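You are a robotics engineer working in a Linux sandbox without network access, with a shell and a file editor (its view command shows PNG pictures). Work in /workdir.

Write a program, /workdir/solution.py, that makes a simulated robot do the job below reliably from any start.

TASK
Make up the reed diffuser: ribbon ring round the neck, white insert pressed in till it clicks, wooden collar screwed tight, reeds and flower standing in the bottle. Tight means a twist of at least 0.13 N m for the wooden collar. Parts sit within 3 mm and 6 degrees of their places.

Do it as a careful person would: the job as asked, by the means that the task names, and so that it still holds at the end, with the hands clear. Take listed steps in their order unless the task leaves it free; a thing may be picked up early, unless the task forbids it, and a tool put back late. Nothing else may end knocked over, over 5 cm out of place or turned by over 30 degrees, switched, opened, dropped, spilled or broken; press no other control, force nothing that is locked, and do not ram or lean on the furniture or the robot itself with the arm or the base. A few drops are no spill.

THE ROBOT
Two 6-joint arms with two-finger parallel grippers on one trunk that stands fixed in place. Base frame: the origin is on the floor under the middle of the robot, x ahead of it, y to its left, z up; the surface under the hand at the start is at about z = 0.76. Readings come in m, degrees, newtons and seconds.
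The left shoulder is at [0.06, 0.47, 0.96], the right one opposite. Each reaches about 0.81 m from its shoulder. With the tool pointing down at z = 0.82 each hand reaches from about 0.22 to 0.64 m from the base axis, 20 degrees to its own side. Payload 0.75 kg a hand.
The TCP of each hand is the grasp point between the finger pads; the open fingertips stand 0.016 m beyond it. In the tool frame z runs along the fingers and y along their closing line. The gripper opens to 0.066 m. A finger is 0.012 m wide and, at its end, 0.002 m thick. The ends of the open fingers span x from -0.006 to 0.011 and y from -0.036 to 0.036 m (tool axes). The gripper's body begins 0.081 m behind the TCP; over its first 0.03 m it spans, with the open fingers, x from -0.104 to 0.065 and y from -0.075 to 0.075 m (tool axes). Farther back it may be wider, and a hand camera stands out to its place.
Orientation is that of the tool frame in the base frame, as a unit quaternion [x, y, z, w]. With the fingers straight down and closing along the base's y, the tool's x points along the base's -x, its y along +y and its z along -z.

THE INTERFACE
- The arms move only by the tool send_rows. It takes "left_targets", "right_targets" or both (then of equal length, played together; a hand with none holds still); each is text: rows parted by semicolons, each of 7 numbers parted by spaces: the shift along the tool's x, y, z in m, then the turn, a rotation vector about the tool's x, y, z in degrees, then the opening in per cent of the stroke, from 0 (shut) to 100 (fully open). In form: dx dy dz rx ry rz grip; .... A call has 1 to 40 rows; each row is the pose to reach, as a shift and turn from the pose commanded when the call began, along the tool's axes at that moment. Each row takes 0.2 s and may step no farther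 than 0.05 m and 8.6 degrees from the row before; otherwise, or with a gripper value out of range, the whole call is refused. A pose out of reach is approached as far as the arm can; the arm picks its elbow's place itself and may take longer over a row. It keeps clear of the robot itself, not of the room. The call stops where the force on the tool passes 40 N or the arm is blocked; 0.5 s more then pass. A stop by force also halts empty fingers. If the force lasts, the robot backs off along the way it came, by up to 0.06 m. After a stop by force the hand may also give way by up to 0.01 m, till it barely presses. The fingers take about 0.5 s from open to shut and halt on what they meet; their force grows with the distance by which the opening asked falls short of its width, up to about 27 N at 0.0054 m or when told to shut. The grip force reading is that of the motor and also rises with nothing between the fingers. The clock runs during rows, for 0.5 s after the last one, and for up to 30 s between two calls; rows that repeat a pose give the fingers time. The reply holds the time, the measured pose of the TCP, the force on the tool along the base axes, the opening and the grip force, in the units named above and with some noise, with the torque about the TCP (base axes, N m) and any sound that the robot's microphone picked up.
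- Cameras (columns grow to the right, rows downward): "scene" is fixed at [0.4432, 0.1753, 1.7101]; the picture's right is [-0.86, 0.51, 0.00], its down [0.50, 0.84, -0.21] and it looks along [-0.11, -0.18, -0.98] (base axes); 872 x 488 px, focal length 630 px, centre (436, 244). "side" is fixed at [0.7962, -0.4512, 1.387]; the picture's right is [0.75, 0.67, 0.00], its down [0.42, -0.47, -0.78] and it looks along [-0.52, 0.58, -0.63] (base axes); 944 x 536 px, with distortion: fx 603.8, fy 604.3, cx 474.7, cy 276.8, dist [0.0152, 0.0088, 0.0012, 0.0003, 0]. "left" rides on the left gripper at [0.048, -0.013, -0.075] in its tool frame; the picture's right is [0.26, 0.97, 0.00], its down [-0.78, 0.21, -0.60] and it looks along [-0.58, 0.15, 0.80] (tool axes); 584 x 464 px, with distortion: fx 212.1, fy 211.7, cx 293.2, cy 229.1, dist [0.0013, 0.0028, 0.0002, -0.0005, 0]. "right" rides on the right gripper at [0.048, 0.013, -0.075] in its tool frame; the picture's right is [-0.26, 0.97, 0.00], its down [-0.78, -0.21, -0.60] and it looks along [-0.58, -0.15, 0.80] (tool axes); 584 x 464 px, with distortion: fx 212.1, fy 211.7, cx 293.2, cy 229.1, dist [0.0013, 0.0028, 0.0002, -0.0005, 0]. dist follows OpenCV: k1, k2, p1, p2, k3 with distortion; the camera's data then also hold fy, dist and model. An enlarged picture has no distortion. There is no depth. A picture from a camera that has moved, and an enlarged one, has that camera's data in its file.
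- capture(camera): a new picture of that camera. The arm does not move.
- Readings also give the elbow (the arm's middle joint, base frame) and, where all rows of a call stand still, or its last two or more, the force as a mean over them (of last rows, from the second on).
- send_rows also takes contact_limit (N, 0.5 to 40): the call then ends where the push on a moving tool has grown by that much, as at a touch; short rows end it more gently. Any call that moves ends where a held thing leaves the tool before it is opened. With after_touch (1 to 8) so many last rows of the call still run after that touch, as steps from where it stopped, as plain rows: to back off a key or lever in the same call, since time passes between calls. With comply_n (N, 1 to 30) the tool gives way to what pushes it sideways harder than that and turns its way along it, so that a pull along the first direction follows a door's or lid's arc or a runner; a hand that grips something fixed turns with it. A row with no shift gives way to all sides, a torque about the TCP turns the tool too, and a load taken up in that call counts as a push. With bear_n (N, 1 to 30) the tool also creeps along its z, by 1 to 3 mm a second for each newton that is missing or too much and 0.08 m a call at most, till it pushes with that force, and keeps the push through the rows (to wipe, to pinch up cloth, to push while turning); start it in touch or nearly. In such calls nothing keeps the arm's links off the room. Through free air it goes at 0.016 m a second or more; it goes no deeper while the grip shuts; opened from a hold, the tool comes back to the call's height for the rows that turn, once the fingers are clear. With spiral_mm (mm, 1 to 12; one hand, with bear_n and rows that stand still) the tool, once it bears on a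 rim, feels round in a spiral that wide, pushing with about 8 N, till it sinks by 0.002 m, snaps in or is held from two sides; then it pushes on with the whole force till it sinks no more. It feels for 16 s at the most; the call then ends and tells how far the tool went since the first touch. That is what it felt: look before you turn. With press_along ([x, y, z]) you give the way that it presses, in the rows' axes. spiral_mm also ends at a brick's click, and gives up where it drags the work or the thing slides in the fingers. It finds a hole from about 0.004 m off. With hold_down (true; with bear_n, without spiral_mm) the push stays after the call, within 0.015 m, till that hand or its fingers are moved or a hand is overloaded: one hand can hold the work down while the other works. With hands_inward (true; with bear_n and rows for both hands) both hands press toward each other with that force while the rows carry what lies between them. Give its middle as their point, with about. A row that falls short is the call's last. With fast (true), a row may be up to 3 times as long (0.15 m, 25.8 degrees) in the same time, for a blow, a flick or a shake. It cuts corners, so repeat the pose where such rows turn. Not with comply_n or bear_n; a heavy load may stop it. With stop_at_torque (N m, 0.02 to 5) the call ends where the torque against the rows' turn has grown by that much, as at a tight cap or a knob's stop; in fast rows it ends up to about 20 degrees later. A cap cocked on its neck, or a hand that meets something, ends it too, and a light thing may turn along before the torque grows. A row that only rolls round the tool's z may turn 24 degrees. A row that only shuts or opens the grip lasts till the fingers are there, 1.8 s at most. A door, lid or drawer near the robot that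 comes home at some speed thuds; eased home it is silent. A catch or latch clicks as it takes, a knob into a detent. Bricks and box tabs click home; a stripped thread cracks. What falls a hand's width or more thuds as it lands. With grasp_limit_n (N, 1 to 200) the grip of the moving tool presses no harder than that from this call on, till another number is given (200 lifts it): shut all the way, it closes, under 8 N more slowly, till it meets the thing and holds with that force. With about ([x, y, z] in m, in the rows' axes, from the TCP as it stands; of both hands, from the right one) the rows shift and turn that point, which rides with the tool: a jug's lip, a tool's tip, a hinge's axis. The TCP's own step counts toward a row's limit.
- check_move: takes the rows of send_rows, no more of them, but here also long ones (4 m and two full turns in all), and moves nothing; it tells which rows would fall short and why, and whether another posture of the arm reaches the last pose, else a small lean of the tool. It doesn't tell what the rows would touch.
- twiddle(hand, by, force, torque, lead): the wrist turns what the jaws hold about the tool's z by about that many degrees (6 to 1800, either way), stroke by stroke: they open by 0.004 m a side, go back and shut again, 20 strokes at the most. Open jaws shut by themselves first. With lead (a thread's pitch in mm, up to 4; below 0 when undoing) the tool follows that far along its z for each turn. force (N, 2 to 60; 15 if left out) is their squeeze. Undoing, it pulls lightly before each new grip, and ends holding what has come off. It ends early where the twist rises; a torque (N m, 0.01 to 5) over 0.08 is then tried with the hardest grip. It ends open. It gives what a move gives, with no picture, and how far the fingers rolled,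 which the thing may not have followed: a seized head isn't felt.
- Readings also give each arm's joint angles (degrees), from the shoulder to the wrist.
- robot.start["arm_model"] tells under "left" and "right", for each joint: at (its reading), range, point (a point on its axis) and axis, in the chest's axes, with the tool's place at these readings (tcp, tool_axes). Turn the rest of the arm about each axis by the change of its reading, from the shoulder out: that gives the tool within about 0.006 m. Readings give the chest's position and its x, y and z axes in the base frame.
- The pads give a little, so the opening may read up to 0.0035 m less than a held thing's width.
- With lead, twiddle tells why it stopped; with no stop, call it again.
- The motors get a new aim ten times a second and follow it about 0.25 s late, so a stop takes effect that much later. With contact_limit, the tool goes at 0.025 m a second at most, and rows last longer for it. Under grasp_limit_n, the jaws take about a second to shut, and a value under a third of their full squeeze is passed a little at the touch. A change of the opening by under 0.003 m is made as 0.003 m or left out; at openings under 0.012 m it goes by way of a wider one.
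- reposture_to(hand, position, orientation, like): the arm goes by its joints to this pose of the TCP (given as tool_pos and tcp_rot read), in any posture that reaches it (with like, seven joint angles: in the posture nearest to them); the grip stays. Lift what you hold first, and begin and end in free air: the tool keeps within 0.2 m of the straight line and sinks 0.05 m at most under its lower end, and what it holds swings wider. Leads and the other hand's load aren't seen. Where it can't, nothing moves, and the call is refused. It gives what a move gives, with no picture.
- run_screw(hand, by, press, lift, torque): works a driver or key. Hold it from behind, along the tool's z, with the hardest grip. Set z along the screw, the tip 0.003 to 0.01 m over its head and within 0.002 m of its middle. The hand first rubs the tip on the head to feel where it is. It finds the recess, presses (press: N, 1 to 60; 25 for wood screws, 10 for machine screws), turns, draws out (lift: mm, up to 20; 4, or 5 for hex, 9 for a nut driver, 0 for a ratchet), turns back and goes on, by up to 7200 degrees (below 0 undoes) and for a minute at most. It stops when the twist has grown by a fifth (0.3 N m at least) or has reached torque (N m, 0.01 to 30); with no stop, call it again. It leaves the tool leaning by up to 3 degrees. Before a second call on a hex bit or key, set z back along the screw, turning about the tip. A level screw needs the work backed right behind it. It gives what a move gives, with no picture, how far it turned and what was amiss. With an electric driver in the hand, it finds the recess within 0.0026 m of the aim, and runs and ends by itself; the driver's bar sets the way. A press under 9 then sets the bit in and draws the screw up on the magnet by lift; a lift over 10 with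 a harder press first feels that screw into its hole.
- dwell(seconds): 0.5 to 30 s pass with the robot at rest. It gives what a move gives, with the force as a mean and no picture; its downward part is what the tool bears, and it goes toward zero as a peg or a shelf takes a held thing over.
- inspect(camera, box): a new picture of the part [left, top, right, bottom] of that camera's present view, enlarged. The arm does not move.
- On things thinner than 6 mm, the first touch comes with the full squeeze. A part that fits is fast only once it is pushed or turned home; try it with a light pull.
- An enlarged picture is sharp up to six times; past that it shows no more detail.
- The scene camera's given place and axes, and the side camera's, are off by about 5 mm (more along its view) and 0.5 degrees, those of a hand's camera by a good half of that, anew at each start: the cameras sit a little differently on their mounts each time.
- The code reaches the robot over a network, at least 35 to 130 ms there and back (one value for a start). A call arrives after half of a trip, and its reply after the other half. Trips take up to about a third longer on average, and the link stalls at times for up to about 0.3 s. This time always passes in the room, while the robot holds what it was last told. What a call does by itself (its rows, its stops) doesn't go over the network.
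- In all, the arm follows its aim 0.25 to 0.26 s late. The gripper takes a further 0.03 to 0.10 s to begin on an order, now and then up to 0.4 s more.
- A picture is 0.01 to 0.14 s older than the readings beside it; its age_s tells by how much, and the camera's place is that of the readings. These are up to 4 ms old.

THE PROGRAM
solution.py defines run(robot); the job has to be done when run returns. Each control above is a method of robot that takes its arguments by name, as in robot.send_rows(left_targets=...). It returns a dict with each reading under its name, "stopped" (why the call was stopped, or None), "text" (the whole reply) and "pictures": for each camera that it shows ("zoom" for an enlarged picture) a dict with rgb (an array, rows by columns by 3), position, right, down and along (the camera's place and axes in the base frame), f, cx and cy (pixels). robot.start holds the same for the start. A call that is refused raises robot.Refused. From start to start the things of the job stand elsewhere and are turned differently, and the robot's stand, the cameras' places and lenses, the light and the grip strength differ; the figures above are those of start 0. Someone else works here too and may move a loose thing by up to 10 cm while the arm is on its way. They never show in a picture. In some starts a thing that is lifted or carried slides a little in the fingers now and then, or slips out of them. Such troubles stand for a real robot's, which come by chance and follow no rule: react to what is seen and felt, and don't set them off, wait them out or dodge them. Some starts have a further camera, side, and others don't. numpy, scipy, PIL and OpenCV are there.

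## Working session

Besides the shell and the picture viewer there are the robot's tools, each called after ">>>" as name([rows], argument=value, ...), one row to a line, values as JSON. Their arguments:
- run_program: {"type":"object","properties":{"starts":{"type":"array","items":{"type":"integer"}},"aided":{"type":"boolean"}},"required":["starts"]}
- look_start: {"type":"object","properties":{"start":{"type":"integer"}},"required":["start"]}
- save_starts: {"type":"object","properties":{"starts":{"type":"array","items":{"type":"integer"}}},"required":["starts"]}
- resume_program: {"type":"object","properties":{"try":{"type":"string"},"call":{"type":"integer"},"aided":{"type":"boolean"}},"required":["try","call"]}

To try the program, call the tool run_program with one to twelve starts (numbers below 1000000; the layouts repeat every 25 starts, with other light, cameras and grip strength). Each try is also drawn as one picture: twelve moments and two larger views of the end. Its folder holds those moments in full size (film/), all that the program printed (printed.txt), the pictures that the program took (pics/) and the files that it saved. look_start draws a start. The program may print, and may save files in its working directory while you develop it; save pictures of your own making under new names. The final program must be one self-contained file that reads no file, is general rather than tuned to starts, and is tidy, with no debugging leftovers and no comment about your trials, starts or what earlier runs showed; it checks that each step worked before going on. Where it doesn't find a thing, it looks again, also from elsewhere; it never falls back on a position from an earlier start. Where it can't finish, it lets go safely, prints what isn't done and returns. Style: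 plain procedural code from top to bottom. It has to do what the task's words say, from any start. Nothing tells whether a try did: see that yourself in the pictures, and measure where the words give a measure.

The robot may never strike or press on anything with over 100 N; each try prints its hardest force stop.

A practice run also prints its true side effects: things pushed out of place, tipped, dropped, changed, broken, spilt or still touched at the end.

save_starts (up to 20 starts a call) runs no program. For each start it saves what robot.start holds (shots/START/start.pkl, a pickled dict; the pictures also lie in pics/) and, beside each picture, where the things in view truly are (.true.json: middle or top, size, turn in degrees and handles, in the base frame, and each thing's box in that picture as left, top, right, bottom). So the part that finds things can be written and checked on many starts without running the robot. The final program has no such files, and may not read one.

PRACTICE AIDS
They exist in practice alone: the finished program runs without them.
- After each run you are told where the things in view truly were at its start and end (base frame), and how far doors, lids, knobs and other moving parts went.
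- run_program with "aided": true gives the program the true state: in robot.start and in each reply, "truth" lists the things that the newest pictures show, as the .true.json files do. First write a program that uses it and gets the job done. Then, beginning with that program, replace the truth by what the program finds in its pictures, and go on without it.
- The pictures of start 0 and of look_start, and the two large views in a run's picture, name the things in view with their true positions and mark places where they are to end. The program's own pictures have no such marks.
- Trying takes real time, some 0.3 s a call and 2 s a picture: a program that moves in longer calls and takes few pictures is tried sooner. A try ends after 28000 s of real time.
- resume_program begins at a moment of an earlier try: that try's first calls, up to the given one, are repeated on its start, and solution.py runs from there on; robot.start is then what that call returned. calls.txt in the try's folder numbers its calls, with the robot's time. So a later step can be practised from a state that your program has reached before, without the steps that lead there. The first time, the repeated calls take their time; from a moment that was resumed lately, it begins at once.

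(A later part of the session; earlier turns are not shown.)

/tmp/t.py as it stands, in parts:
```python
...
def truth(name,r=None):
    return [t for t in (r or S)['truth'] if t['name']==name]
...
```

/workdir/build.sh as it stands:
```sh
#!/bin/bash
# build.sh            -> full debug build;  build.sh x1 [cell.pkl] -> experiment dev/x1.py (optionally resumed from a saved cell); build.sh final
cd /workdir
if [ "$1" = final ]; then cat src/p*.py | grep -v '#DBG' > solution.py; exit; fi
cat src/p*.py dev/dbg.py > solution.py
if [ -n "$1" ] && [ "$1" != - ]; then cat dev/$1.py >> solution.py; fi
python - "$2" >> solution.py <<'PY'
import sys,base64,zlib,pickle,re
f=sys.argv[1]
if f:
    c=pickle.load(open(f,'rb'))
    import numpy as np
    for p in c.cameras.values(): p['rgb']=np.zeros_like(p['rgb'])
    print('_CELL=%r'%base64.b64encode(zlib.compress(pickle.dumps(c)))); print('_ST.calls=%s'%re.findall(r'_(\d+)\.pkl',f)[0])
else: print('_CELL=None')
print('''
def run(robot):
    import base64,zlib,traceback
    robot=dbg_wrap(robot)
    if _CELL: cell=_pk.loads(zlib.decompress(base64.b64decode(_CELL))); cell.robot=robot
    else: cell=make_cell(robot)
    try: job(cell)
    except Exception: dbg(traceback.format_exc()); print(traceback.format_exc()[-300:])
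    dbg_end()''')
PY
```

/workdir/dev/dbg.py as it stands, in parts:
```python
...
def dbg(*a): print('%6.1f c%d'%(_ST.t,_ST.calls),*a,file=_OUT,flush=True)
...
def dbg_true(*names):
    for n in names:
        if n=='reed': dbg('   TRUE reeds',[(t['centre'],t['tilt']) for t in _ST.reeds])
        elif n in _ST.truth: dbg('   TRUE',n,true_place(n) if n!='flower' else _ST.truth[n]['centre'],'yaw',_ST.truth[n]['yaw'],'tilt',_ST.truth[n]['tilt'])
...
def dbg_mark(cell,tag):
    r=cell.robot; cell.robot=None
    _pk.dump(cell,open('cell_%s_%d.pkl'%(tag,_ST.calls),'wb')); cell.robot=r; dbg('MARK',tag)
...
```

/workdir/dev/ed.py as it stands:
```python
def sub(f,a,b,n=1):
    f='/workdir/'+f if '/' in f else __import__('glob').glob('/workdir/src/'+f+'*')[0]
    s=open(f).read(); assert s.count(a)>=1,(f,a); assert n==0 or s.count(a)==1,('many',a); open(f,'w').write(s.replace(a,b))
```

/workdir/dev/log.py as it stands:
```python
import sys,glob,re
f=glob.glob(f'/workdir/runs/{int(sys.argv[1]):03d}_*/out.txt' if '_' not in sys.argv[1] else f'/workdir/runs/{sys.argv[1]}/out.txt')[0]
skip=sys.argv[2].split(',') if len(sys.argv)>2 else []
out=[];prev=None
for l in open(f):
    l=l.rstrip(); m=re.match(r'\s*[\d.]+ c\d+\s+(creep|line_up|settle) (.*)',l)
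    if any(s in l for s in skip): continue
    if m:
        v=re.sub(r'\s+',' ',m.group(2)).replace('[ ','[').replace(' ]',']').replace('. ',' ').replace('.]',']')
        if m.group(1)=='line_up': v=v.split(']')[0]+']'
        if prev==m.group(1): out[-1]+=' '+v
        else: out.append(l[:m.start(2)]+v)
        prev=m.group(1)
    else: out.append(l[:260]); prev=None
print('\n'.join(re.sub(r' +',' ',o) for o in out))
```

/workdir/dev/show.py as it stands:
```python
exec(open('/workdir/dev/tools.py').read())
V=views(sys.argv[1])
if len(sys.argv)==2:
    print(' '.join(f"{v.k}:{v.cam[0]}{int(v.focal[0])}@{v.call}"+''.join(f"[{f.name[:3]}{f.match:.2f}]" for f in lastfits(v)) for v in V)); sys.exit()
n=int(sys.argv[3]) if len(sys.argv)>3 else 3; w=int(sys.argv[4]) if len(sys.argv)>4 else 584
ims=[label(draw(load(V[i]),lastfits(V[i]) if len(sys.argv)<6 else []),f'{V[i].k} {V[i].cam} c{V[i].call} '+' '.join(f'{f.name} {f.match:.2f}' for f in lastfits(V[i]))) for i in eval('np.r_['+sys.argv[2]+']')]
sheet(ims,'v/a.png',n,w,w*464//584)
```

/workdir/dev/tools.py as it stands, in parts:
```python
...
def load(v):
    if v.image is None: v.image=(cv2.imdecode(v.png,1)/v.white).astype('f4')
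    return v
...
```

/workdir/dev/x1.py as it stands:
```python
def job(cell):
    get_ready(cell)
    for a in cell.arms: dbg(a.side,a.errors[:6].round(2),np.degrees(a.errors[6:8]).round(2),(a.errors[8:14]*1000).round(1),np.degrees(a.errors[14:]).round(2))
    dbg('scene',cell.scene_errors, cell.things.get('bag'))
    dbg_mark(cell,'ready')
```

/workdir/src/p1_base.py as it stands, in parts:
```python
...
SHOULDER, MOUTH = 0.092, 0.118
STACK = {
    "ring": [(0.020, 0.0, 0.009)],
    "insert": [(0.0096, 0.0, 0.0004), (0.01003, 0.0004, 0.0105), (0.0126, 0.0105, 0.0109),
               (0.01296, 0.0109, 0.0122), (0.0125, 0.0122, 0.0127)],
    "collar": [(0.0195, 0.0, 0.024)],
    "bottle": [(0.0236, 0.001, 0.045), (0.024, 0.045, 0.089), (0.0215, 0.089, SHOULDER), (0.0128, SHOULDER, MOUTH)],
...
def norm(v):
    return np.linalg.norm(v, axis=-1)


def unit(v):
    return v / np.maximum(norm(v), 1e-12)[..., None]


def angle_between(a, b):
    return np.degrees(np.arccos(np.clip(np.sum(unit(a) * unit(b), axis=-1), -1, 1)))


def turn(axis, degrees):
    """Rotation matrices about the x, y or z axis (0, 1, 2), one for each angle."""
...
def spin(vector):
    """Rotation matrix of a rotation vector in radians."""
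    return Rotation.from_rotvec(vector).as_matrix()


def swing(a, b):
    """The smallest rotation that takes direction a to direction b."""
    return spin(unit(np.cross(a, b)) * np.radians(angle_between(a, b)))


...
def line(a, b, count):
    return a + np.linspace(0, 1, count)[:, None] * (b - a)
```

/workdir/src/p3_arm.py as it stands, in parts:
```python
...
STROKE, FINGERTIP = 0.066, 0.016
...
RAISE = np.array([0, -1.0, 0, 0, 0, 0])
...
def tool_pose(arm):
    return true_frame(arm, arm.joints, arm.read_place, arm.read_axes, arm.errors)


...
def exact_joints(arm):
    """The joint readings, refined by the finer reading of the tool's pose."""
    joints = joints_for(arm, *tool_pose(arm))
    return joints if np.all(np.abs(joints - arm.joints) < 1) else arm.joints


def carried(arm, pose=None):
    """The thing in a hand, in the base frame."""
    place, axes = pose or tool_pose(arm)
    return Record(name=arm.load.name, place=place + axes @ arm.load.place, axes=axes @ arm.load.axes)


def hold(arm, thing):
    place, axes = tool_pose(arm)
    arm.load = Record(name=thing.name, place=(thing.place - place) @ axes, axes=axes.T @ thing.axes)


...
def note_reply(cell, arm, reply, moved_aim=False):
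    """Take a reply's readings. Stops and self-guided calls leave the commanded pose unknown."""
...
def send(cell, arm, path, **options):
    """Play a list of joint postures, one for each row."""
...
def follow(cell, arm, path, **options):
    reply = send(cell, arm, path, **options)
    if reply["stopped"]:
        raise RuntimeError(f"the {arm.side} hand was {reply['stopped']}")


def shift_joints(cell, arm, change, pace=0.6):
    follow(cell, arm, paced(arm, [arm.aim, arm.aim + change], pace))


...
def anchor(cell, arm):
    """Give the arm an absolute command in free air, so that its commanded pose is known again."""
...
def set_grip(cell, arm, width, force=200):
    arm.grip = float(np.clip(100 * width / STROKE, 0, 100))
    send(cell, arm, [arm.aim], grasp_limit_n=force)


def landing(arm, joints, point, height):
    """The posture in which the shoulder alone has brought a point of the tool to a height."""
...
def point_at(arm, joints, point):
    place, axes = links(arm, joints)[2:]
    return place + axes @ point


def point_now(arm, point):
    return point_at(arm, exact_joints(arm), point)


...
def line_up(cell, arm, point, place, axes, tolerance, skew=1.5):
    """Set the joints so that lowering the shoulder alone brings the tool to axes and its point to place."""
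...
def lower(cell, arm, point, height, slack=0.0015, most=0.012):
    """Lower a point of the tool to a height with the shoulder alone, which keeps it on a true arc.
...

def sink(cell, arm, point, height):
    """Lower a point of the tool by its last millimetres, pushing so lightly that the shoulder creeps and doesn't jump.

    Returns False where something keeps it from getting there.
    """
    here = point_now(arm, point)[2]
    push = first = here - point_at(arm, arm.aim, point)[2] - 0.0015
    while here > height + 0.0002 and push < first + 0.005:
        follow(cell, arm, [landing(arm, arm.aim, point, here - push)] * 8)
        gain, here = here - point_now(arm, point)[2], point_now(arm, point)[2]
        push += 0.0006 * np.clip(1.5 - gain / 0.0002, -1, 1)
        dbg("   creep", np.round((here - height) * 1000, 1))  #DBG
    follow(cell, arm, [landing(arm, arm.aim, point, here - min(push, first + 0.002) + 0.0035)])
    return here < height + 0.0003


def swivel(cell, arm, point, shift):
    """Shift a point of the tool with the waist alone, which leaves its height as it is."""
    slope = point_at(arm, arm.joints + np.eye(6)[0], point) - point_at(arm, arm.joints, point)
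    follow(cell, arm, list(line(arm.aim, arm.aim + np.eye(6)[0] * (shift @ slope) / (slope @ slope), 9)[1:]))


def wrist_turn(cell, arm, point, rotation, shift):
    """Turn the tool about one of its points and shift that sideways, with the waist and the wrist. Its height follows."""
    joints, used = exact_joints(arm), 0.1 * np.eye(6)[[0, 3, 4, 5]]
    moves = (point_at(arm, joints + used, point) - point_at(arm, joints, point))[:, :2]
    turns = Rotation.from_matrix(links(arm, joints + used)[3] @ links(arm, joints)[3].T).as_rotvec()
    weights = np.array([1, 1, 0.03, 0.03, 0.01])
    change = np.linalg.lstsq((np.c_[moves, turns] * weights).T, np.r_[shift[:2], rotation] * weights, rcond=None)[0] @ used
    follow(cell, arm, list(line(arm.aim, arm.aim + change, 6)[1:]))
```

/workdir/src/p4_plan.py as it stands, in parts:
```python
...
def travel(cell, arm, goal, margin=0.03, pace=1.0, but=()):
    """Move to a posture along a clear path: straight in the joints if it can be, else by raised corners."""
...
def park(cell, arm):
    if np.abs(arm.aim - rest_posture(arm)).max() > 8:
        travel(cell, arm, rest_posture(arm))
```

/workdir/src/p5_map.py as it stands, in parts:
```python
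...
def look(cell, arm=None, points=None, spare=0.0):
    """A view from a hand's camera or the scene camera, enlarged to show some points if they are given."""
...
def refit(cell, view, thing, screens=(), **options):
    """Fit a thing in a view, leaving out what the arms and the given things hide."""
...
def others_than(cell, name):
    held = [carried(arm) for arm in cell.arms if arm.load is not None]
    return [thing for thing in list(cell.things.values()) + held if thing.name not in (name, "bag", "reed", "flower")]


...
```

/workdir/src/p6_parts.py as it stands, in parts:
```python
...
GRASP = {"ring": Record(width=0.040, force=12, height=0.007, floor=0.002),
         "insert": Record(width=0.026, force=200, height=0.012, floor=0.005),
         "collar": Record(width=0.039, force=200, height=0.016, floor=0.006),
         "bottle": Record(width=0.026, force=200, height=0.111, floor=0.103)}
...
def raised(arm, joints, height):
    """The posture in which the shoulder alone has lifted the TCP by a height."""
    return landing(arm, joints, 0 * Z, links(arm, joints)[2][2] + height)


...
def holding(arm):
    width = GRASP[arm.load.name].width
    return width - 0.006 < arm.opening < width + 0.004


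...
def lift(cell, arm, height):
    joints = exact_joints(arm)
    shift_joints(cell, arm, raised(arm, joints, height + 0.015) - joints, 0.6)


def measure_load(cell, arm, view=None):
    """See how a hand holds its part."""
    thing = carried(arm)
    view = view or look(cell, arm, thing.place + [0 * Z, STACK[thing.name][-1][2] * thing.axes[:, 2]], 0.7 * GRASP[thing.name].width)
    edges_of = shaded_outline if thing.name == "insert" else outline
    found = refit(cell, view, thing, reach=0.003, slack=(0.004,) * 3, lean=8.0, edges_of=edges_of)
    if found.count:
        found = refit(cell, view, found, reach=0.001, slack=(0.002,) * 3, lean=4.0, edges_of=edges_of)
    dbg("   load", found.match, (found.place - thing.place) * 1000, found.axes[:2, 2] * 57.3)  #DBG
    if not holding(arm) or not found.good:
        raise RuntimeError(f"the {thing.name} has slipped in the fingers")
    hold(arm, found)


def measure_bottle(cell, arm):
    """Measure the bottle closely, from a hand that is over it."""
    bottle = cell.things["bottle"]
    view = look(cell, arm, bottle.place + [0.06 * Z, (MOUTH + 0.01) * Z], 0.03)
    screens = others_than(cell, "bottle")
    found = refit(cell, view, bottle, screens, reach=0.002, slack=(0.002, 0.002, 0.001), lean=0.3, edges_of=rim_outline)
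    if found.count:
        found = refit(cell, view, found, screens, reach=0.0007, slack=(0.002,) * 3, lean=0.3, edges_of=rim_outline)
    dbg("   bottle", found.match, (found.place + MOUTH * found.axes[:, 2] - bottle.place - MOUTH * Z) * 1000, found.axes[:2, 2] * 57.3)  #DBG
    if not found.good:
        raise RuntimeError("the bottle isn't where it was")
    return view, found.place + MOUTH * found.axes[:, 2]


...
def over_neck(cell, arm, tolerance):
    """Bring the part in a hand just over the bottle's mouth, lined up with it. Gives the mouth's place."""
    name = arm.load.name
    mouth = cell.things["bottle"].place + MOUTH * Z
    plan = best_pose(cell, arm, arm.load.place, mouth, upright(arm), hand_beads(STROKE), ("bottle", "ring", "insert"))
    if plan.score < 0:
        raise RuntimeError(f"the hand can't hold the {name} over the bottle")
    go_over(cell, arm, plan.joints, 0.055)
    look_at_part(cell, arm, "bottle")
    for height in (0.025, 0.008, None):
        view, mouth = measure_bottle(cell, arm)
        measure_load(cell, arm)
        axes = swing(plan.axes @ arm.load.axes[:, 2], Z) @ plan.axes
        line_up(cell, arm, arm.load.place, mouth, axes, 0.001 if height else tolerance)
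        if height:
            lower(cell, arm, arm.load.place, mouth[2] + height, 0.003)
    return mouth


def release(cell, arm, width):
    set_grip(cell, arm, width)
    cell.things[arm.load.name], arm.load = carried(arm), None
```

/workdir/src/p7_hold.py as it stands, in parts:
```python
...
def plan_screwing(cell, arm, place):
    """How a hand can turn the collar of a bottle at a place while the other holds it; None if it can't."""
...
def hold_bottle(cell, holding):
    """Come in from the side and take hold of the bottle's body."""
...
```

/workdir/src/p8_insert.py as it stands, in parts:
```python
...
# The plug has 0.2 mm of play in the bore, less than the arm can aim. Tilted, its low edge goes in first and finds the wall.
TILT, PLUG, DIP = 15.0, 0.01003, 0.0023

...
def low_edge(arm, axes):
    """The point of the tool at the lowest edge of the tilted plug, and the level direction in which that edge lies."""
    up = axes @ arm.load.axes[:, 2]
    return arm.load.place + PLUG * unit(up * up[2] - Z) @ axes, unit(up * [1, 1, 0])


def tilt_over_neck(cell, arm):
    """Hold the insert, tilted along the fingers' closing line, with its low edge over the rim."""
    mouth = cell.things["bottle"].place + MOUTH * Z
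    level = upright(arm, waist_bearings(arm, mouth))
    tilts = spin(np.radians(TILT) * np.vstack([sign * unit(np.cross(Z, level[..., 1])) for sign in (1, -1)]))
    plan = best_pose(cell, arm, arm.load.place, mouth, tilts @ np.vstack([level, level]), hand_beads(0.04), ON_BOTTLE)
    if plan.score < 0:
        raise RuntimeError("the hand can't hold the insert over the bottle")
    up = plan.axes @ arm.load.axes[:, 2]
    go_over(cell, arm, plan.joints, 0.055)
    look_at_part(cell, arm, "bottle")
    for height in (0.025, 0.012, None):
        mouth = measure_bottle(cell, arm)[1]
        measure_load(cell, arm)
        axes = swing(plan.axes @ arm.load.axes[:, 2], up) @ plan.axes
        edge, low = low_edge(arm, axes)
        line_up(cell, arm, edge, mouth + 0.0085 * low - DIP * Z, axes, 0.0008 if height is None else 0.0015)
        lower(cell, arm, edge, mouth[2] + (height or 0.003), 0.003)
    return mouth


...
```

```bash
cd /workdir && cat > /tmp/e.py <<'EOF'
exec(open('/workdir/dev/ed.py').read())
s=open('/workdir/src/p6_parts.py').read()
i=s.index('def measure_load('); j=s.index('def measure_bottle(')
s=s[:i]+'''def measure_load(cell, arm):
    """See how a hand holds its part, which may have slid or swung between the fingers."""
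    thing, grasp = carried(arm), GRASP[arm.load.name]
    pinch, closing = thing.place + grasp.height * thing.axes[:, 2], tool_pose(arm)[1][:, 1]
    view = look(cell, arm, pinch, 0.012 + 0.5 * grasp.width)
    edges_of, best = shaded_outline if thing.name == "insert" else outline, None
    for degrees in (0, 12, -12, 24, -24, 36, -36):
        swung = spin(np.radians(degrees) * closing)
        found = Record(name=thing.name, place=pinch + swung @ (thing.place - pinch), axes=swung @ thing.axes)
        for reach, lean in ((0.004, 8.0), (0.001, 4.0)):
            found = refit(cell, view, found, reach=reach, slack=(0.004,) * 3, lean=lean, edges_of=edges_of)
        if best is None or found.match > best.match + 0.03:
            best = found
        if best.match > 0.8:
            break
    dbg("   load", round(best.match, 2), np.round((best.place - thing.place) * 1000, 1), np.round(best.axes[:2, 2] * 57.3, 1))  #DBG
    dbg_compare(best)  #DBG
    if not holding(arm) or not best.good:
        raise RuntimeError(f"the {thing.name} has slipped in the fingers")
    hold(arm, best)


'''+s[j:]
s=s.replace('''    if not found.good:
        raise RuntimeError("the bottle isn't where it was")
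    return view,''','''    dbg_compare(found)  #DBG
    if not found.good:
        raise RuntimeError("the bottle isn't where it was")
    return view,''')
s=s.replace('''dbg("   bottle", found.match, (found.place + MOUTH * found.axes[:, 2] - bottle.place - MOUTH * Z) * 1000, found.axes[:2, 2] * 57.3)''','''dbg("   bottle", round(found.match, 2))''')
s=s.replace("    return view, found.place + MOUTH * found.axes[:, 2]","    return found.place + MOUTH * found.axes[:, 2]").replace("view, mouth = measure_bottle","mouth = measure_bottle")
open('/workdir/src/p6_parts.py','w').write(s)
s=open('/workdir/src/p8_insert.py').read()
s=s[:s.index('    for height in (0.025, 0.012')]+'''    for height in (0.028, 0.012):
        mouth = measure_bottle(cell, arm)
        measure_load(cell, arm)
        axes = swing(plan.axes @ arm.load.axes[:, 2], up) @ plan.axes
        edge, low = low_edge(arm, axes)
        line_up(cell, arm, edge, mouth + 0.008 * low, axes, 0.0012)
        lower(cell, arm, edge, mouth[2] + height, 0.003)
    lower(cell, arm, edge, mouth[2] + 0.004, 0.004)
    sink(cell, arm, edge, mouth[2] + 0.003)


def tipped(bottle, shift):
    """The bottle, tipped over the edge of its foot so that its mouth has moved by shift."""
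    rotation, pivot = spin(np.cross(Z, shift) / MOUTH), bottle.place + STACK["bottle"][0][0] * unit(shift)
    return Record(name="bottle", place=pivot + rotation @ (bottle.place - pivot), axes=rotation @ bottle.axes)


def follows(cell, arm, mouth, shift):
    """Whether the bottle's mouth has come along by a shift, rather than stayed."""
    bottle = Record(name="bottle", place=mouth - MOUTH * Z, axes=np.eye(3))
    view = look(cell, arm, mouth - [0.05 * Z, 0 * Z], 0.035)
    fits = [refit(cell, view, guess, others_than(cell, "bottle"), reach=0.0015, slack=(0.001,) * 3, lean=1.0, edges_of=rim_outline)
            for guess in (bottle, tipped(bottle, shift))]
    best = max(fits, key=lambda found: found.count)
    moved = (best.place + MOUTH * best.axes[:, 2] - mouth) @ unit(shift)
    dbg("   follows", [round(f.match, 2) for f in fits], round(moved * 1000, 1), round(norm(shift) * 1000, 1))  #DBG
    return moved > max(norm(shift) - 0.0025, 0.002)


def hook_into_bore(cell, arm):
    """Dip the plug's low edge into the bore, a little deeper each time, till it draws the bottle along."""
    edge, low = low_edge(arm, tool_pose(arm)[1])
    mouth = measure_bottle(cell, arm)
    inside = mouth + 0.008 * low
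    for _ in range(5):
        miss = inside - point_at(arm, landing(arm, exact_joints(arm), edge, mouth[2]), edge)
        dbg_where(cell, arm, "trim", edge, low, mouth)  #DBG
        if abs(miss @ np.cross(Z, low)) < 0.0005 and norm(miss) < 0.0012:
            break
        wrist_turn(cell, arm, edge, 0 * Z, 0.8 * miss, 20)
    for depth in (0.0008, 0.0017, 0.0026, 0.0035):
        if not sink(cell, arm, edge, mouth[2] - depth):
            break
        dbg_where(cell, arm, "dip", edge, low, mouth)  #DBG
        swivel(cell, arm, edge, mouth + 0.018 * low - point_now(arm, edge))
        dbg_where(cell, arm, "swept", edge, low, mouth)  #DBG
        if follows(cell, arm, mouth, ((point_now(arm, edge) - mouth) @ low - PLUG) * low):
            return mouth
        swivel(cell, arm, edge, inside - 0.001 * low - point_now(arm, edge))
    raise RuntimeError("the insert doesn't find the bore")


def right_in_bore(cell, arm, mouth):
    """Turn the hooked insert upright, which sinks it into the bore, and let the bottle back onto its foot."""
    edge, low = low_edge(arm, tool_pose(arm)[1])
    sink(cell, arm, edge, point_now(arm, edge)[2] - 0.001)
    for _ in range(5):
        wrist_turn(cell, arm, edge, np.radians(2) * np.cross(low, Z), 0.5 * (mouth + 0.0165 * low - point_now(arm, edge)))
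        dbg_where(cell, arm, "turn", edge, low, mouth)  #DBG
    sink(cell, arm, edge, mouth[2] - 0.0045)
    swivel(cell, arm, edge, mouth + 0.010 * low - point_now(arm, edge))
    dbg_where(cell, arm, "back", edge, low, mouth)  #DBG
'''
s=s.replace("TILT, PLUG, DIP = 15.0, 0.01003, 0.0023","TILT, PLUG = 15.0, 0.01003")
open('/workdir/src/p8_insert.py','w').write(s)
sub('p3','def wrist_turn(cell, arm, point, rotation, shift):','def wrist_turn(cell, arm, point, rotation, shift, pause=0):')
sub('p3','follow(cell, arm, list(line(arm.aim, arm.aim + change, 6)[1:]))','follow(cell, arm, list(line(arm.aim, arm.aim + change, 6)[1:]) + [arm.aim + change] * pause)')
sub('p3','push < first + 0.005','push < first + 0.004')
EOF
python /tmp/e.py
cat >> dev/dbg.py <<'EOF'
def dbg_compare(f):
    t=_ST.truth.get(f.name)
    if t and f.name in('insert','bottle','collar'): dbg('   CMP',f.name,np.round((f.place+f.axes[:,2]*STACK[f.name][-1][2]/2-t['centre'])*1000,1),round(angle_between(f.axes[:,2],Z),1),t['tilt'])
def dbg_where(cell,arm,t,edge,low,mouth):
    d=point_now(arm,edge)-mouth
    if _ST.truth: look(cell,arm,mouth,0.035)
    dbg('  ',t,np.round(1000*np.array([d@low,d@np.cross(Z,low),d[2]]),1),round(angle_between(carried(arm).axes[:,2],Z),1),*[(_ST.truth[k]['tilt'],_ST.truth[k]['centre'][2]) for k in('insert','bottle') if k in _ST.truth])
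EOF
cat > dev/x16.py <<'EOF'
def job(cell):
    arm,right=cell.arms; cell.things['ring'].axes=turn(2,-45)
    for k in range(5):
        try: tilt_over_neck(cell,arm); mouth=hook_into_bore(cell,arm); right_in_bore(cell,arm,mouth)
        except RuntimeError as e: dbg('ERR',e)
        if k<4: lift(cell,arm,0.04)
    release(cell,arm,arm.opening+0.004); look(cell,arm); dbg_true('insert','bottle'); lift(cell,arm,0.04); dbg_mark(cell,'in')
EOF
./build.sh x16 runs/019_start0/cell_held_103.pkl
```

```text
(no output)
```

>>> resume_program(try="019_start0", call=103, aided=true)

```text
start 0: the program ran to its end; ended at 663 s after 311 calls; force stops 0; side effects: none; picture: runs/040_start0/film.png
truly, at the start (base frame, m): diffuser bottle middle [0.439, 0.083, 0.819], turned -46.0 degrees; ribbon ring middle [0.516, -0.139, 0.764], turned -17.0 degrees; reed middle [0.389, -0.047, 0.859], turned -90.0 degrees; reed middle [0.389, -0.123, 0.859], turned -90.0 degrees; reed middle [0.441, -0.047, 0.859], turned -90.0 degrees; wood flower middle [0.302, -0.114, 0.765], turned 39.0 degrees; neck insert middle [0.497, 0.21, 0.766], turned -7.0 degrees; wooden collar middle [0.338, 0.009, 0.772], turned 29.0 degrees; reed block middle [0.415, -0.085, 0.777], turned -90.0 degrees; 25 dollar hang tag middle [0.338, 0.287, 0.76], turned 177.0 degrees; 35 dollar hang tag middle [0.395, 0.287, 0.76], turned 180.0 degrees; 50 dollar hang tag middle [0.452, 0.287, 0.76], turned -177.0 degrees; fern gift bow middle [0.703, 0.191, 0.986], turned -88.0 degrees; fern gift bag front handle middle [0.721, 0.195, 1.003], turned -88.0 degrees; fern gift bag back handle middle [0.767, 0.2, 1.009], turned -90.0 degrees; bottle cap middle [0.744, 0.234, 0.914],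 turned -83.0 degrees
truly, at the end (base frame, m): diffuser bottle middle [0.439, 0.083, 0.819], turned -46.0 degrees; ribbon ring middle [0.438, 0.08, 0.856], turned -41.0 degrees; reed middle [0.389, -0.047, 0.859], turned -90.0 degrees; reed middle [0.389, -0.123, 0.859], turned -90.0 degrees; reed middle [0.441, -0.047, 0.859], turned -90.0 degrees; wood flower middle [0.302, -0.114, 0.765], turned 39.0 degrees; neck insert middle [0.439, 0.083, 0.875], turned -15.0 degrees; wooden collar middle [0.338, 0.009, 0.772], turned 29.0 degrees; reed block middle [0.415, -0.085, 0.777], turned -90.0 degrees; 50 dollar hang tag middle [0.452, 0.287, 0.76], turned -177.0 degrees; 35 dollar hang tag middle [0.395, 0.287, 0.76], turned 180.0 degrees; fern gift bow middle [0.703, 0.191, 0.986], turned -88.0 degrees; 25 dollar hang tag middle [0.338, 0.287, 0.76], turned 177.0 degrees; fern gift bag front handle middle [0.721, 0.195, 1.003], turned -88.0 degrees; packed bath pouf middle [0.696, 0.217, 0.815], turned -86.0 degrees; clear cap middle [0.75, 0.159, 0.934], turned -85.0 degrees
```

```bash
cd /workdir; python dev/log.py 40 "travel,   bottle,line_up,CMP bottle,load" | cut -d' ' -f4-
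```

```text
CMP insert [ 1.6 -2.3 -1. ] 16.0 16
CMP insert [ 2. -2.5 -0.8] 15.5 15
creep 2.4 2.2 1.8 1.7 1.5 0.9 0.4 -0.1
trim [ 7.8 -1.3 3.3] 15.0 (15, 0.891) (0, 0.819)
trim [ 8.2 -0.4 3.7] 15.0 (15, 0.892) (0, 0.819)
trim [7.9 2.6 2.7] 15.1 (15, 0.891) (0, 0.819)
trim [7.9 0.7 3.1] 15.2 (15, 0.891) (0, 0.819)
creep 4.3 4.5 4.4 4.2 3.9 3.8 3.7 3.5 3.3 2.8 2.6 2.4 2.1
ERR the insert doesn't find the bore
CMP insert [ 2.9 -2.4 -1.3] 15.3 15
CMP insert [ 2.6 -2.7 -1. ] 15.5 15
creep 2.5 2.5 2.4 2.2 2.0 1.9 1.6 1.5 0.1
trim [8.8 1.2 3.4] 15.3 (15, 0.891) (0, 0.819)
trim [9. 0.9 3.4] 15.3 (15, 0.892) (0, 0.819)
creep 4.1 4.0 3.1 2.9 2.8 2.9 3.0 3.0 2.9 2.8 2.6 2.3 2.0 0.5 0.3 0.1
dip [ 8.5 -0.6 -0.2] 15.5 (15, 0.888) (0, 0.819)
swept [17. 0.8 0.9] 15.4 (15, 0.889) (0, 0.819)
follows [np.float64(0.78), np.float64(0.46)] 0.1 6.6
creep 2.4 2.4 2.4 2.3 2.1 1.9 1.9 1.8
ERR the insert doesn't find the bore
CMP insert [ 2.3 -2.2 -1. ] 15.4 15
CMP insert [ 2.3 -2.5 -1.1] 15.4 15
creep 2.7 2.3 2.0 1.9 1.3 0.9 0.5 0.2
trim [ 8.4 -0.5 4.6] 15.2 (15, 0.892) (0, 0.819)
trim [8.6 1.2 6.6] 15.1 (15, 0.894) (0, 0.819)
creep 7.4 6.8 6.6 6.3 6.3 6.1 5.9 5.3 5.2 5.1 4.8 4.8 4.7 4.0 3.6 3.1 2.8 2.6 2.3 2.0 1.3 0.9 0.7 0.4 1.3 1.1 1.0 0.7 0.6 0.2
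dip [ 8.5 0.7 -0.6] 15.2 (15, 0.887) (0, 0.819)
swept [16.5 1.1 -0.7] 15.2 (15, 0.887) (0, 0.819)
follows [np.float64(0.79), np.float64(0.51)] 0.4 6.4
creep 1.0 1.2 1.4 1.5 1.3 1.1 0.9 0.5 0.3 0.2 0.4
ERR the insert doesn't find the bore
CMP insert [ 3. -1.9 -1.2] 15.3 15
CMP insert [ 2.1 -1.7 -1.2] 15.1 15
creep 2.7 2.7 2.6 2.3 2.1 0.9 0.4 -0.0
trim [8. 0.3 3.7] 15.2 (15, 0.891) (0, 0.819)
creep 4.4 4.4 4.3 4.2 4.0 3.8 3.5 3.2 1.8 1.7 1.5 1.4 1.1 1.2
ERR the insert doesn't find the bore
CMP insert [ 2.3 -2.6 -0.8] 15.3 15
CMP insert [ 1.9 -2.2 -1.1] 15.1 15
creep 2.0 2.0 1.8 1.5 1.3 0.9 0.7 0.5 0.3 0.0
trim [ 8.1 -0.2 3. ] 15.1 (15, 0.891) (0, 0.819)
trim [8.7 0.5 4. ] 15.1 (15, 0.892) (0, 0.819)
creep 6.5 4.7 4.4 2.8 2.6 2.4 2.4 2.3 2.1 2.0 1.7 1.5 1.2 1.2 0.9 0.8 0.4 -0.0
dip [ 8.3 0.3 -0.7] 15.1 (15, 0.887) (0, 0.819)
swept [16.6 0.6 -0.6] 15.0 (15, 0.887) (0, 0.819)
follows [np.float64(0.79), np.float64(0.51)] 0.5 6.4
creep 1.5 1.5 1.5 1.5 0.9 0.7 0.5 0.2
dip [ 9.5 0.2 -1.3] 15.0 (15, 0.886) (0, 0.819)
swept [15.7 0.8 0.7] 15.0 (15, 0.889) (0, 0.819)
follows [np.float64(0.78), np.float64(0.53)] 0.3 5.6
creep 3.3 3.5 3.6 3.8 3.6 3.5 3.5 3.3
ERR the insert doesn't find the bore
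TRUE insert [0.439 0.083 0.8685] yaw -15.0 tilt 0
TRUE bottle [0.439 0.083 0.76 ] yaw -46.0 tilt 0
MARK in
```

```bash
cd /workdir && grep "CMP bottle" runs/040_start0/out.txt | cut -d' ' -f6- | tr -s ' ' | tr '\n' ';'; python dev/show.py 40 | tr ' ' '\n' | tail -22 | tr '\n' ' '; python dev/show.py 40 "2,4,-5,-4,-2,-1" 3 584
```

```text
 CMP bottle [ 0.9 -2.1 0. ] 0.1 0; CMP bottle [ 1.1 -1.8 0.3] 0.1 0; CMP bottle [ 1.1 -1.8 0.5] 0.3 0; CMP bottle [ 1.3 -1.9 0.1] 0.1 0; CMP bottle [ 1.5 -1.9 0.2] 0.1 0; CMP bottle [ 1.3 -2. -0.2] 0.1 0; CMP bottle [ 1.2 -2. 0.2] 0.1 0; CMP bottle [ 1.2 -1.7 0.2] 0.0 0; CMP bottle [ 1.4 -1.7 -0.3] 0.1 0; CMP bottle [ 1.3 -1.7 0.1] 0.1 0; CMP bottle [ 1.5 -1.8 -0.1] 0.1 0; CMP bottle [ 1.3 -1.8 -0.1] 0.1 0; CMP bottle [ 1.2 -1.8 0.3] 0.1 0; CMP bottle [ 1.4 -1.9 -0.2] 0.1 0; CMP bottle [ 1.6 -1.7 -0.2] 0.1 0;32:l605@289[bot0.79] 33:l770@290[bot0.87] 34:l922@291[ins0.84] 35:l709@302[bot0.84] 36:l922@303[ins0.84] 37:l582@318[bot0.81] 38:l752@319 39:l605@337[bot0.83] 40:l770@338[bot0.86] 41:l922@339[ins0.82] 42:l694@344[bot0.87] 43:l922@345[ins0.85] 44:l575@361[bot0.82] 45:l752@362 46:l758@364 47:l730@384 48:l746@386 49:l586@387[bot0.51] 50:l730@398 51:l758@400 52:l589@401[bot0.53] 53:l212@413 
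```

View /workdir/v/a.png

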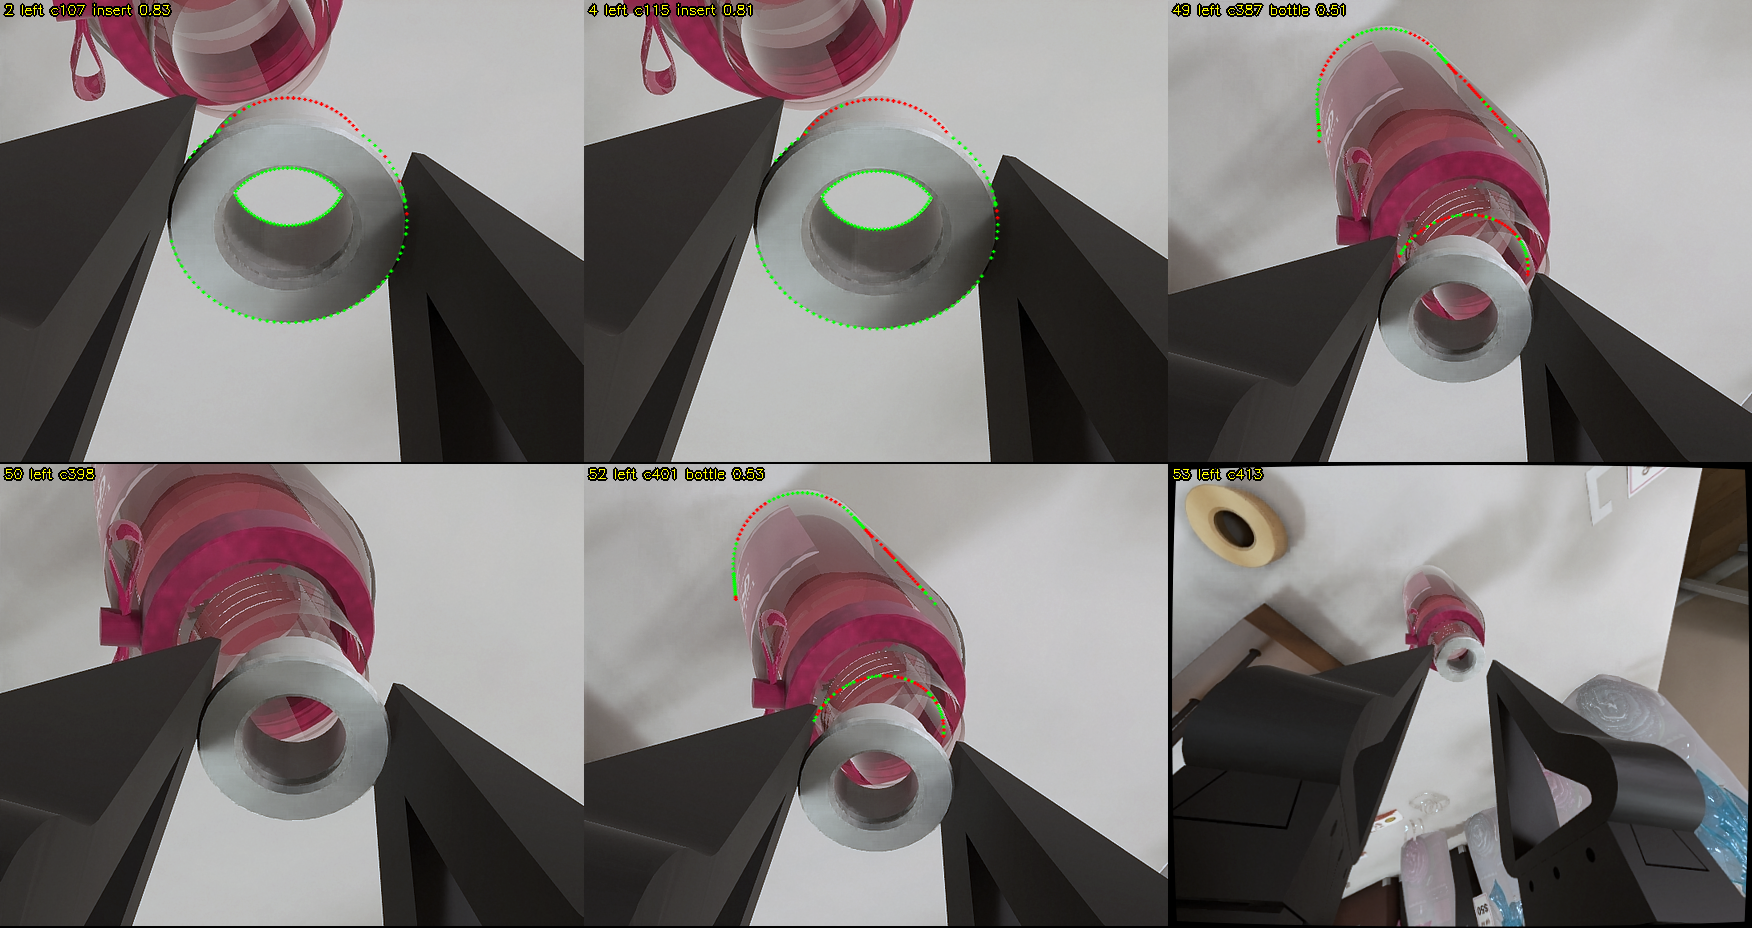

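```bash
cd /workdir && cat runs/040_start0/pics/$(ls runs/040_start0/pics | grep json | tail -1) | tr -d ' \n' | cut -c1-420; echo; cat > dev/x15.py <<'EOF'
def job(cell):
    arm,right=cell.arms; tip=cell.S.tip; e=np.eye(6)
    shift_joints(cell,arm,8*RAISE); anchor(cell,arm); shift_joints(cell,arm,-3*RAISE)
    A0=arm.aim.copy(); Q0=[]
    def rep(t):
        look(cell,arm,point_now(arm,tip),0.01); q=exact_joints(arm)
        if not Q0: Q0.append(q); Q0.append(point_now(arm,tip)); dbg('lag',np.round(q-A0,2),np.round(q))
        dbg(t,' '.join('%d'%round(x*100) for x in(arm.aim-A0)[:2]),'|',' '.join('%d'%round(x*100) for x in(q-Q0[0])[:5]),'| z %.1f'%((point_now(arm,tip)-Q0[1])[2]*1000))
    rep('0')
    for k in range(8): follow(cell,arm,[arm.aim-0.05*RAISE]*8); rep('cr')
    follow(cell,arm,[arm.aim+0.4*RAISE]); rep('back')
    for k in range(6):
        follow(cell,arm,list(line(arm.aim,arm.aim+e[0]*(-1)**k,9)[1:])); rep('sw')
    for k in range(6): note_reply(cell,arm,cell.robot.dwell(seconds=5)); rep('dw')
    for k in range(6):
        follow(cell,arm,list(line(arm.aim,arm.aim+e[0]*(-1)**k,9)[1:])); rep('sw')
    for k in range(12): follow(cell,arm,[arm.aim+0.1*e[2]*(1 if k<6 else -1)]*3); rep('el')
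    for k in range(12): follow(cell,arm,[arm.aim+0.1*e[4]*(1 if k<6 else -1)]*3); rep('q5')
EOF
./build.sh x15 runs/034_start0/cell_tilt_122.pkl
```

```text
{"position":[0.3844,0.0973,0.9705],"right":[0.5027,0.8404,0.2028],"down":[0.6177,-0.5132,0.5959],"along":[0.6049,-0.1744,-0.777],"f":212.1,"cx":293.2,"cy":229.1,"fy":211.7,"dist":[0.0013,0.0028,0.0002,-0.0005,0],"model":"radial","age_s":0.03}
```

>>> resume_program(try="034_start0", call=122)

```text
start 0: the program ran to its end; ended at 287 s after 106 calls; force stops 0; side effects: rd insert is still touched; picture: runs/041_start0/film.png
truly, at the start (base frame, m): diffuser bottle middle [0.439, 0.083, 0.819], turned -46.0 degrees; ribbon ring middle [0.516, -0.139, 0.764], turned -17.0 degrees; reed middle [0.389, -0.047, 0.859], turned -90.0 degrees; reed middle [0.389, -0.123, 0.859], turned -90.0 degrees; reed middle [0.441, -0.047, 0.859], turned -90.0 degrees; wood flower middle [0.302, -0.114, 0.765], turned 39.0 degrees; neck insert middle [0.497, 0.21, 0.766], turned -7.0 degrees; wooden collar middle [0.338, 0.009, 0.772], turned 29.0 degrees; reed block middle [0.415, -0.085, 0.777], turned -90.0 degrees; 25 dollar hang tag middle [0.338, 0.287, 0.76], turned 177.0 degrees; 35 dollar hang tag middle [0.395, 0.287, 0.76], turned 180.0 degrees; 50 dollar hang tag middle [0.452, 0.287, 0.76], turned -177.0 degrees; fern gift bow middle [0.703, 0.191, 0.986], turned -88.0 degrees; fern gift bag front handle middle [0.721, 0.195, 1.003], turned -88.0 degrees; fern gift bag back handle middle [0.767, 0.2, 1.009], turned -90.0 degrees; bottle cap middle [0.744, 0.234, 0.914], turned -83.0 degrees
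truly, at the end (base frame, m): diffuser bottle middle [0.439, 0.083, 0.819], turned -46.0 degrees; ribbon ring middle [0.438, 0.08, 0.856], turned -41.0 degrees; reed middle [0.389, -0.047, 0.859], turned -90.0 degrees; reed middle [0.389, -0.123, 0.859], turned -90.0 degrees; reed middle [0.441, -0.047, 0.859], turned -90.0 degrees; wood flower middle [0.302, -0.114, 0.765], turned 39.0 degrees; neck insert middle [0.438, 0.079, 0.938], turned -23.0 degrees; wooden collar middle [0.338, 0.009, 0.772], turned 29.0 degrees; reed block middle [0.415, -0.085, 0.777], turned -90.0 degrees; 50 dollar hang tag middle [0.452, 0.287, 0.76], turned -177.0 degrees; 35 dollar hang tag middle [0.395, 0.287, 0.76], turned 180.0 degrees; fern gift bow middle [0.703, 0.191, 0.986], turned -88.0 degrees; 25 dollar hang tag middle [0.338, 0.287, 0.76], turned 177.0 degrees; fern gift bag front handle middle [0.721, 0.195, 1.003], turned -88.0 degrees; packed bath pouf middle [0.696, 0.217, 0.815], turned -86.0 degrees; clear cap middle [0.75, 0.159, 0.934], turned -85.0 degrees
```

```bash
cd /workdir && python dev/log.py 41 | cut -d' ' -f4-
```

```text
lag [-0.03 0.42 0.73 0.13 -0.07 -0.09] [48. 37. 56. -7. 84. 4.]
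0 0 0 | 0 0 0 0 0 | z 0.0
cr 0 5 | 0 4 -10 1 3 | z 0.1
cr 0 10 | -1 12 -14 2 2 | z -0.4
cr 0 15 | 0 11 -13 2 -2 | z -0.4
cr 0 20 | 0 14 -11 3 -4 | z -0.7
cr 0 25 | -3 21 -12 3 -8 | z -1.3
cr 0 30 | -4 23 -10 4 -19 | z -1.7
cr 0 35 | -3 27 -10 5 -17 | z -2.0
cr 0 40 | -1 67 -39 3 31 | z -4.3
back 0 0 | -2 70 -46 3 28 | z -4.2
sw 100 0 | 78 72 -51 2 25 | z -4.1
sw 0 0 | 9 70 -48 5 22 | z -4.1
sw 100 0 | 82 69 -47 5 19 | z -4.0
sw 0 0 | 9 68 -45 6 12 | z -4.1
sw 100 0 | 81 68 -44 6 11 | z -4.0
sw 0 0 | 8 75 -56 6 6 | z -4.1
dw 0 0 | 6 73 -50 7 1 | z -4.3
dw 0 0 | 4 73 -49 8 0 | z -4.3
dw 0 0 | 4 70 -43 9 -4 | z -4.3
dw 0 0 | 2 69 -42 10 -6 | z -4.3
dw 0 0 | 2 68 -41 11 -7 | z -4.3
dw 0 0 | 1 65 -37 11 -9 | z -4.2
sw 100 0 | 95 63 -31 -20 -5 | z -4.1
sw 0 0 | 18 65 -71 -4 11 | z -2.3
sw 100 0 | 111 58 -58 -10 5 | z -2.2
sw 0 0 | 12 61 -62 -6 4 | z -2.4
sw 100 0 | 92 61 -67 -9 41 | z -2.2
sw 0 0 | 10 67 -74 8 27 | z -2.5
el 0 0 | 10 67 -75 8 27 | z -2.3
el 0 0 | 5 68 -75 9 23 | z -2.5
el 0 0 | 7 66 -38 6 6 | z -4.3
el 0 0 | 8 65 -14 -7 17 | z -5.4
el 0 0 | 8 65 -14 -7 18 | z -5.4
el 0 0 | 8 66 -15 -8 19 | z -5.4
el 0 0 | 7 68 -18 -8 20 | z -5.5
el 0 0 | 5 64 0 -8 -5 | z -6.0
el 0 0 | 4 62 4 -8 -7 | z -6.1
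el 0 0 | 4 63 1 -8 -3 | z -6.0
el 0 0 | 4 75 -35 -8 23 | z -5.2
el 0 0 | 4 74 -38 -7 24 | z -5.0
q5 0 0 | 4 76 -45 -7 27 | z -4.8
q5 0 0 | 5 76 -48 -7 27 | z -4.7
q5 0 0 | 6 66 -33 -8 21 | z -4.5
q5 0 0 | 6 66 -33 -7 20 | z -4.5
q5 0 0 | 5 66 -31 -7 22 | z -4.6
q5 0 0 | 5 66 -29 -7 23 | z -4.7
q5 0 0 | 4 65 -25 -7 21 | z -4.8
q5 0 0 | 5 65 -24 -7 20 | z -4.8
q5 0 0 | 4 65 -26 -6 21 | z -4.8
q5 0 0 | 4 67 -32 -6 23 | z -4.7
q5 0 0 | 4 67 -34 -6 22 | z -4.5
q5 0 0 | 3 74 -58 -5 37 | z -3.9
```

```bash
cd /workdir
ls runs/040_start0/*.pkl; cat > /tmp/e.py <<'EOF'
exec(open('/workdir/dev/ed.py').read())
s=open('/workdir/src/p3_arm.py').read()
i=s.index('def sink('); j=s.index('def swivel(')
s=s[:i]+'''def sink(cell, arm, point, height):
    """Lower a point of the tool by its last millimetres, in steps small enough for the shoulder to follow smoothly.

    Returns False, and eases off, where something keeps it from getting there.
    """
    first = trail = point_now(arm, point)[2] - point_at(arm, arm.aim, point)[2]
    while point_now(arm, point)[2] > height + 0.0004 and trail < first + 0.0045:
        step = np.clip(0.4 * (point_now(arm, point)[2] - height), 0.0005, 0.0009)
        follow(cell, arm, [landing(arm, arm.aim, point, point_at(arm, arm.aim, point)[2] - step)] * 2)
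        trail = point_now(arm, point)[2] - point_at(arm, arm.aim, point)[2]
        dbg("   creep", np.round((point_now(arm, point)[2] - height) * 1000, 1))  #DBG
    arrived = point_now(arm, point)[2] < height + 0.0004
    follow(cell, arm, [arm.aim + RAISE * (0.2 if arrived else 0.9)])
    return arrived


'''+s[j:]
open('/workdir/src/p3_arm.py','w').write(s)
EOF
python /tmp/e.py
cat > dev/x17.py <<'EOF'
def job(cell):
    left,right=cell.arms; cell.things['ring'].axes=turn(2,-45)
    d=turn(2,39-90)@turn(1,-8)@X; cell.things['flower']=Record(name='flower',place=np.array([0.302,-0.114,0.765])-0.118*d,axes=swing(Z,d))
    b=cell.things['bottle'].place; cell.things['insert']=Record(name='insert',place=b+0.1085*Z,axes=np.eye(3))
    park(cell,left)
    p=plan_screwing(cell,left,b); cell.plan=p; hold_bottle(cell,p.holding); arm=left
    set_grip(cell,arm,0.017); travel(cell,arm,raised(arm,p.joints,0.05),margin=0.015)
    tip=FINGERTIP*Z
    for h in(0.02,0.005):
        ins=cell.things['insert']; view=look(cell,arm,ins.place,0.035)
        f=refit(cell,view,ins,reach=0.004,slack=(0.004,0.004,0.001),lean=2); dbg(f.match); dbg_compare(f); top=f.place+0.0127*Z
        line_up(cell,arm,tip,top,p.axes,0.001); lower(cell,arm,tip,top[2]+h,0.003)
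    dbg_mark(cell,'press'); _ST.joints=True
    goal=landing(arm,exact_joints(arm),tip,top[2]-0.003)
    for k in range(22):
        r=send(cell,arm,list(line(arm.aim,arm.aim+0.7*(goal-exact_joints(arm)),3)[1:]))
        if 'click' in r['text'] or r['stopped'] or abs(arm.force[2])>33: dbg(r['text'][-400:],list(r)); break
    look(cell,arm,top,0.035); dbg_true('insert','bottle'); dbg_mark(cell,'pressed')
EOF
./build.sh x17 runs/040_start0/cell_in_414.pkl
```

```text
runs/040_start0/cell_in_414.pkl
runs/040_start0/views.pkl
```

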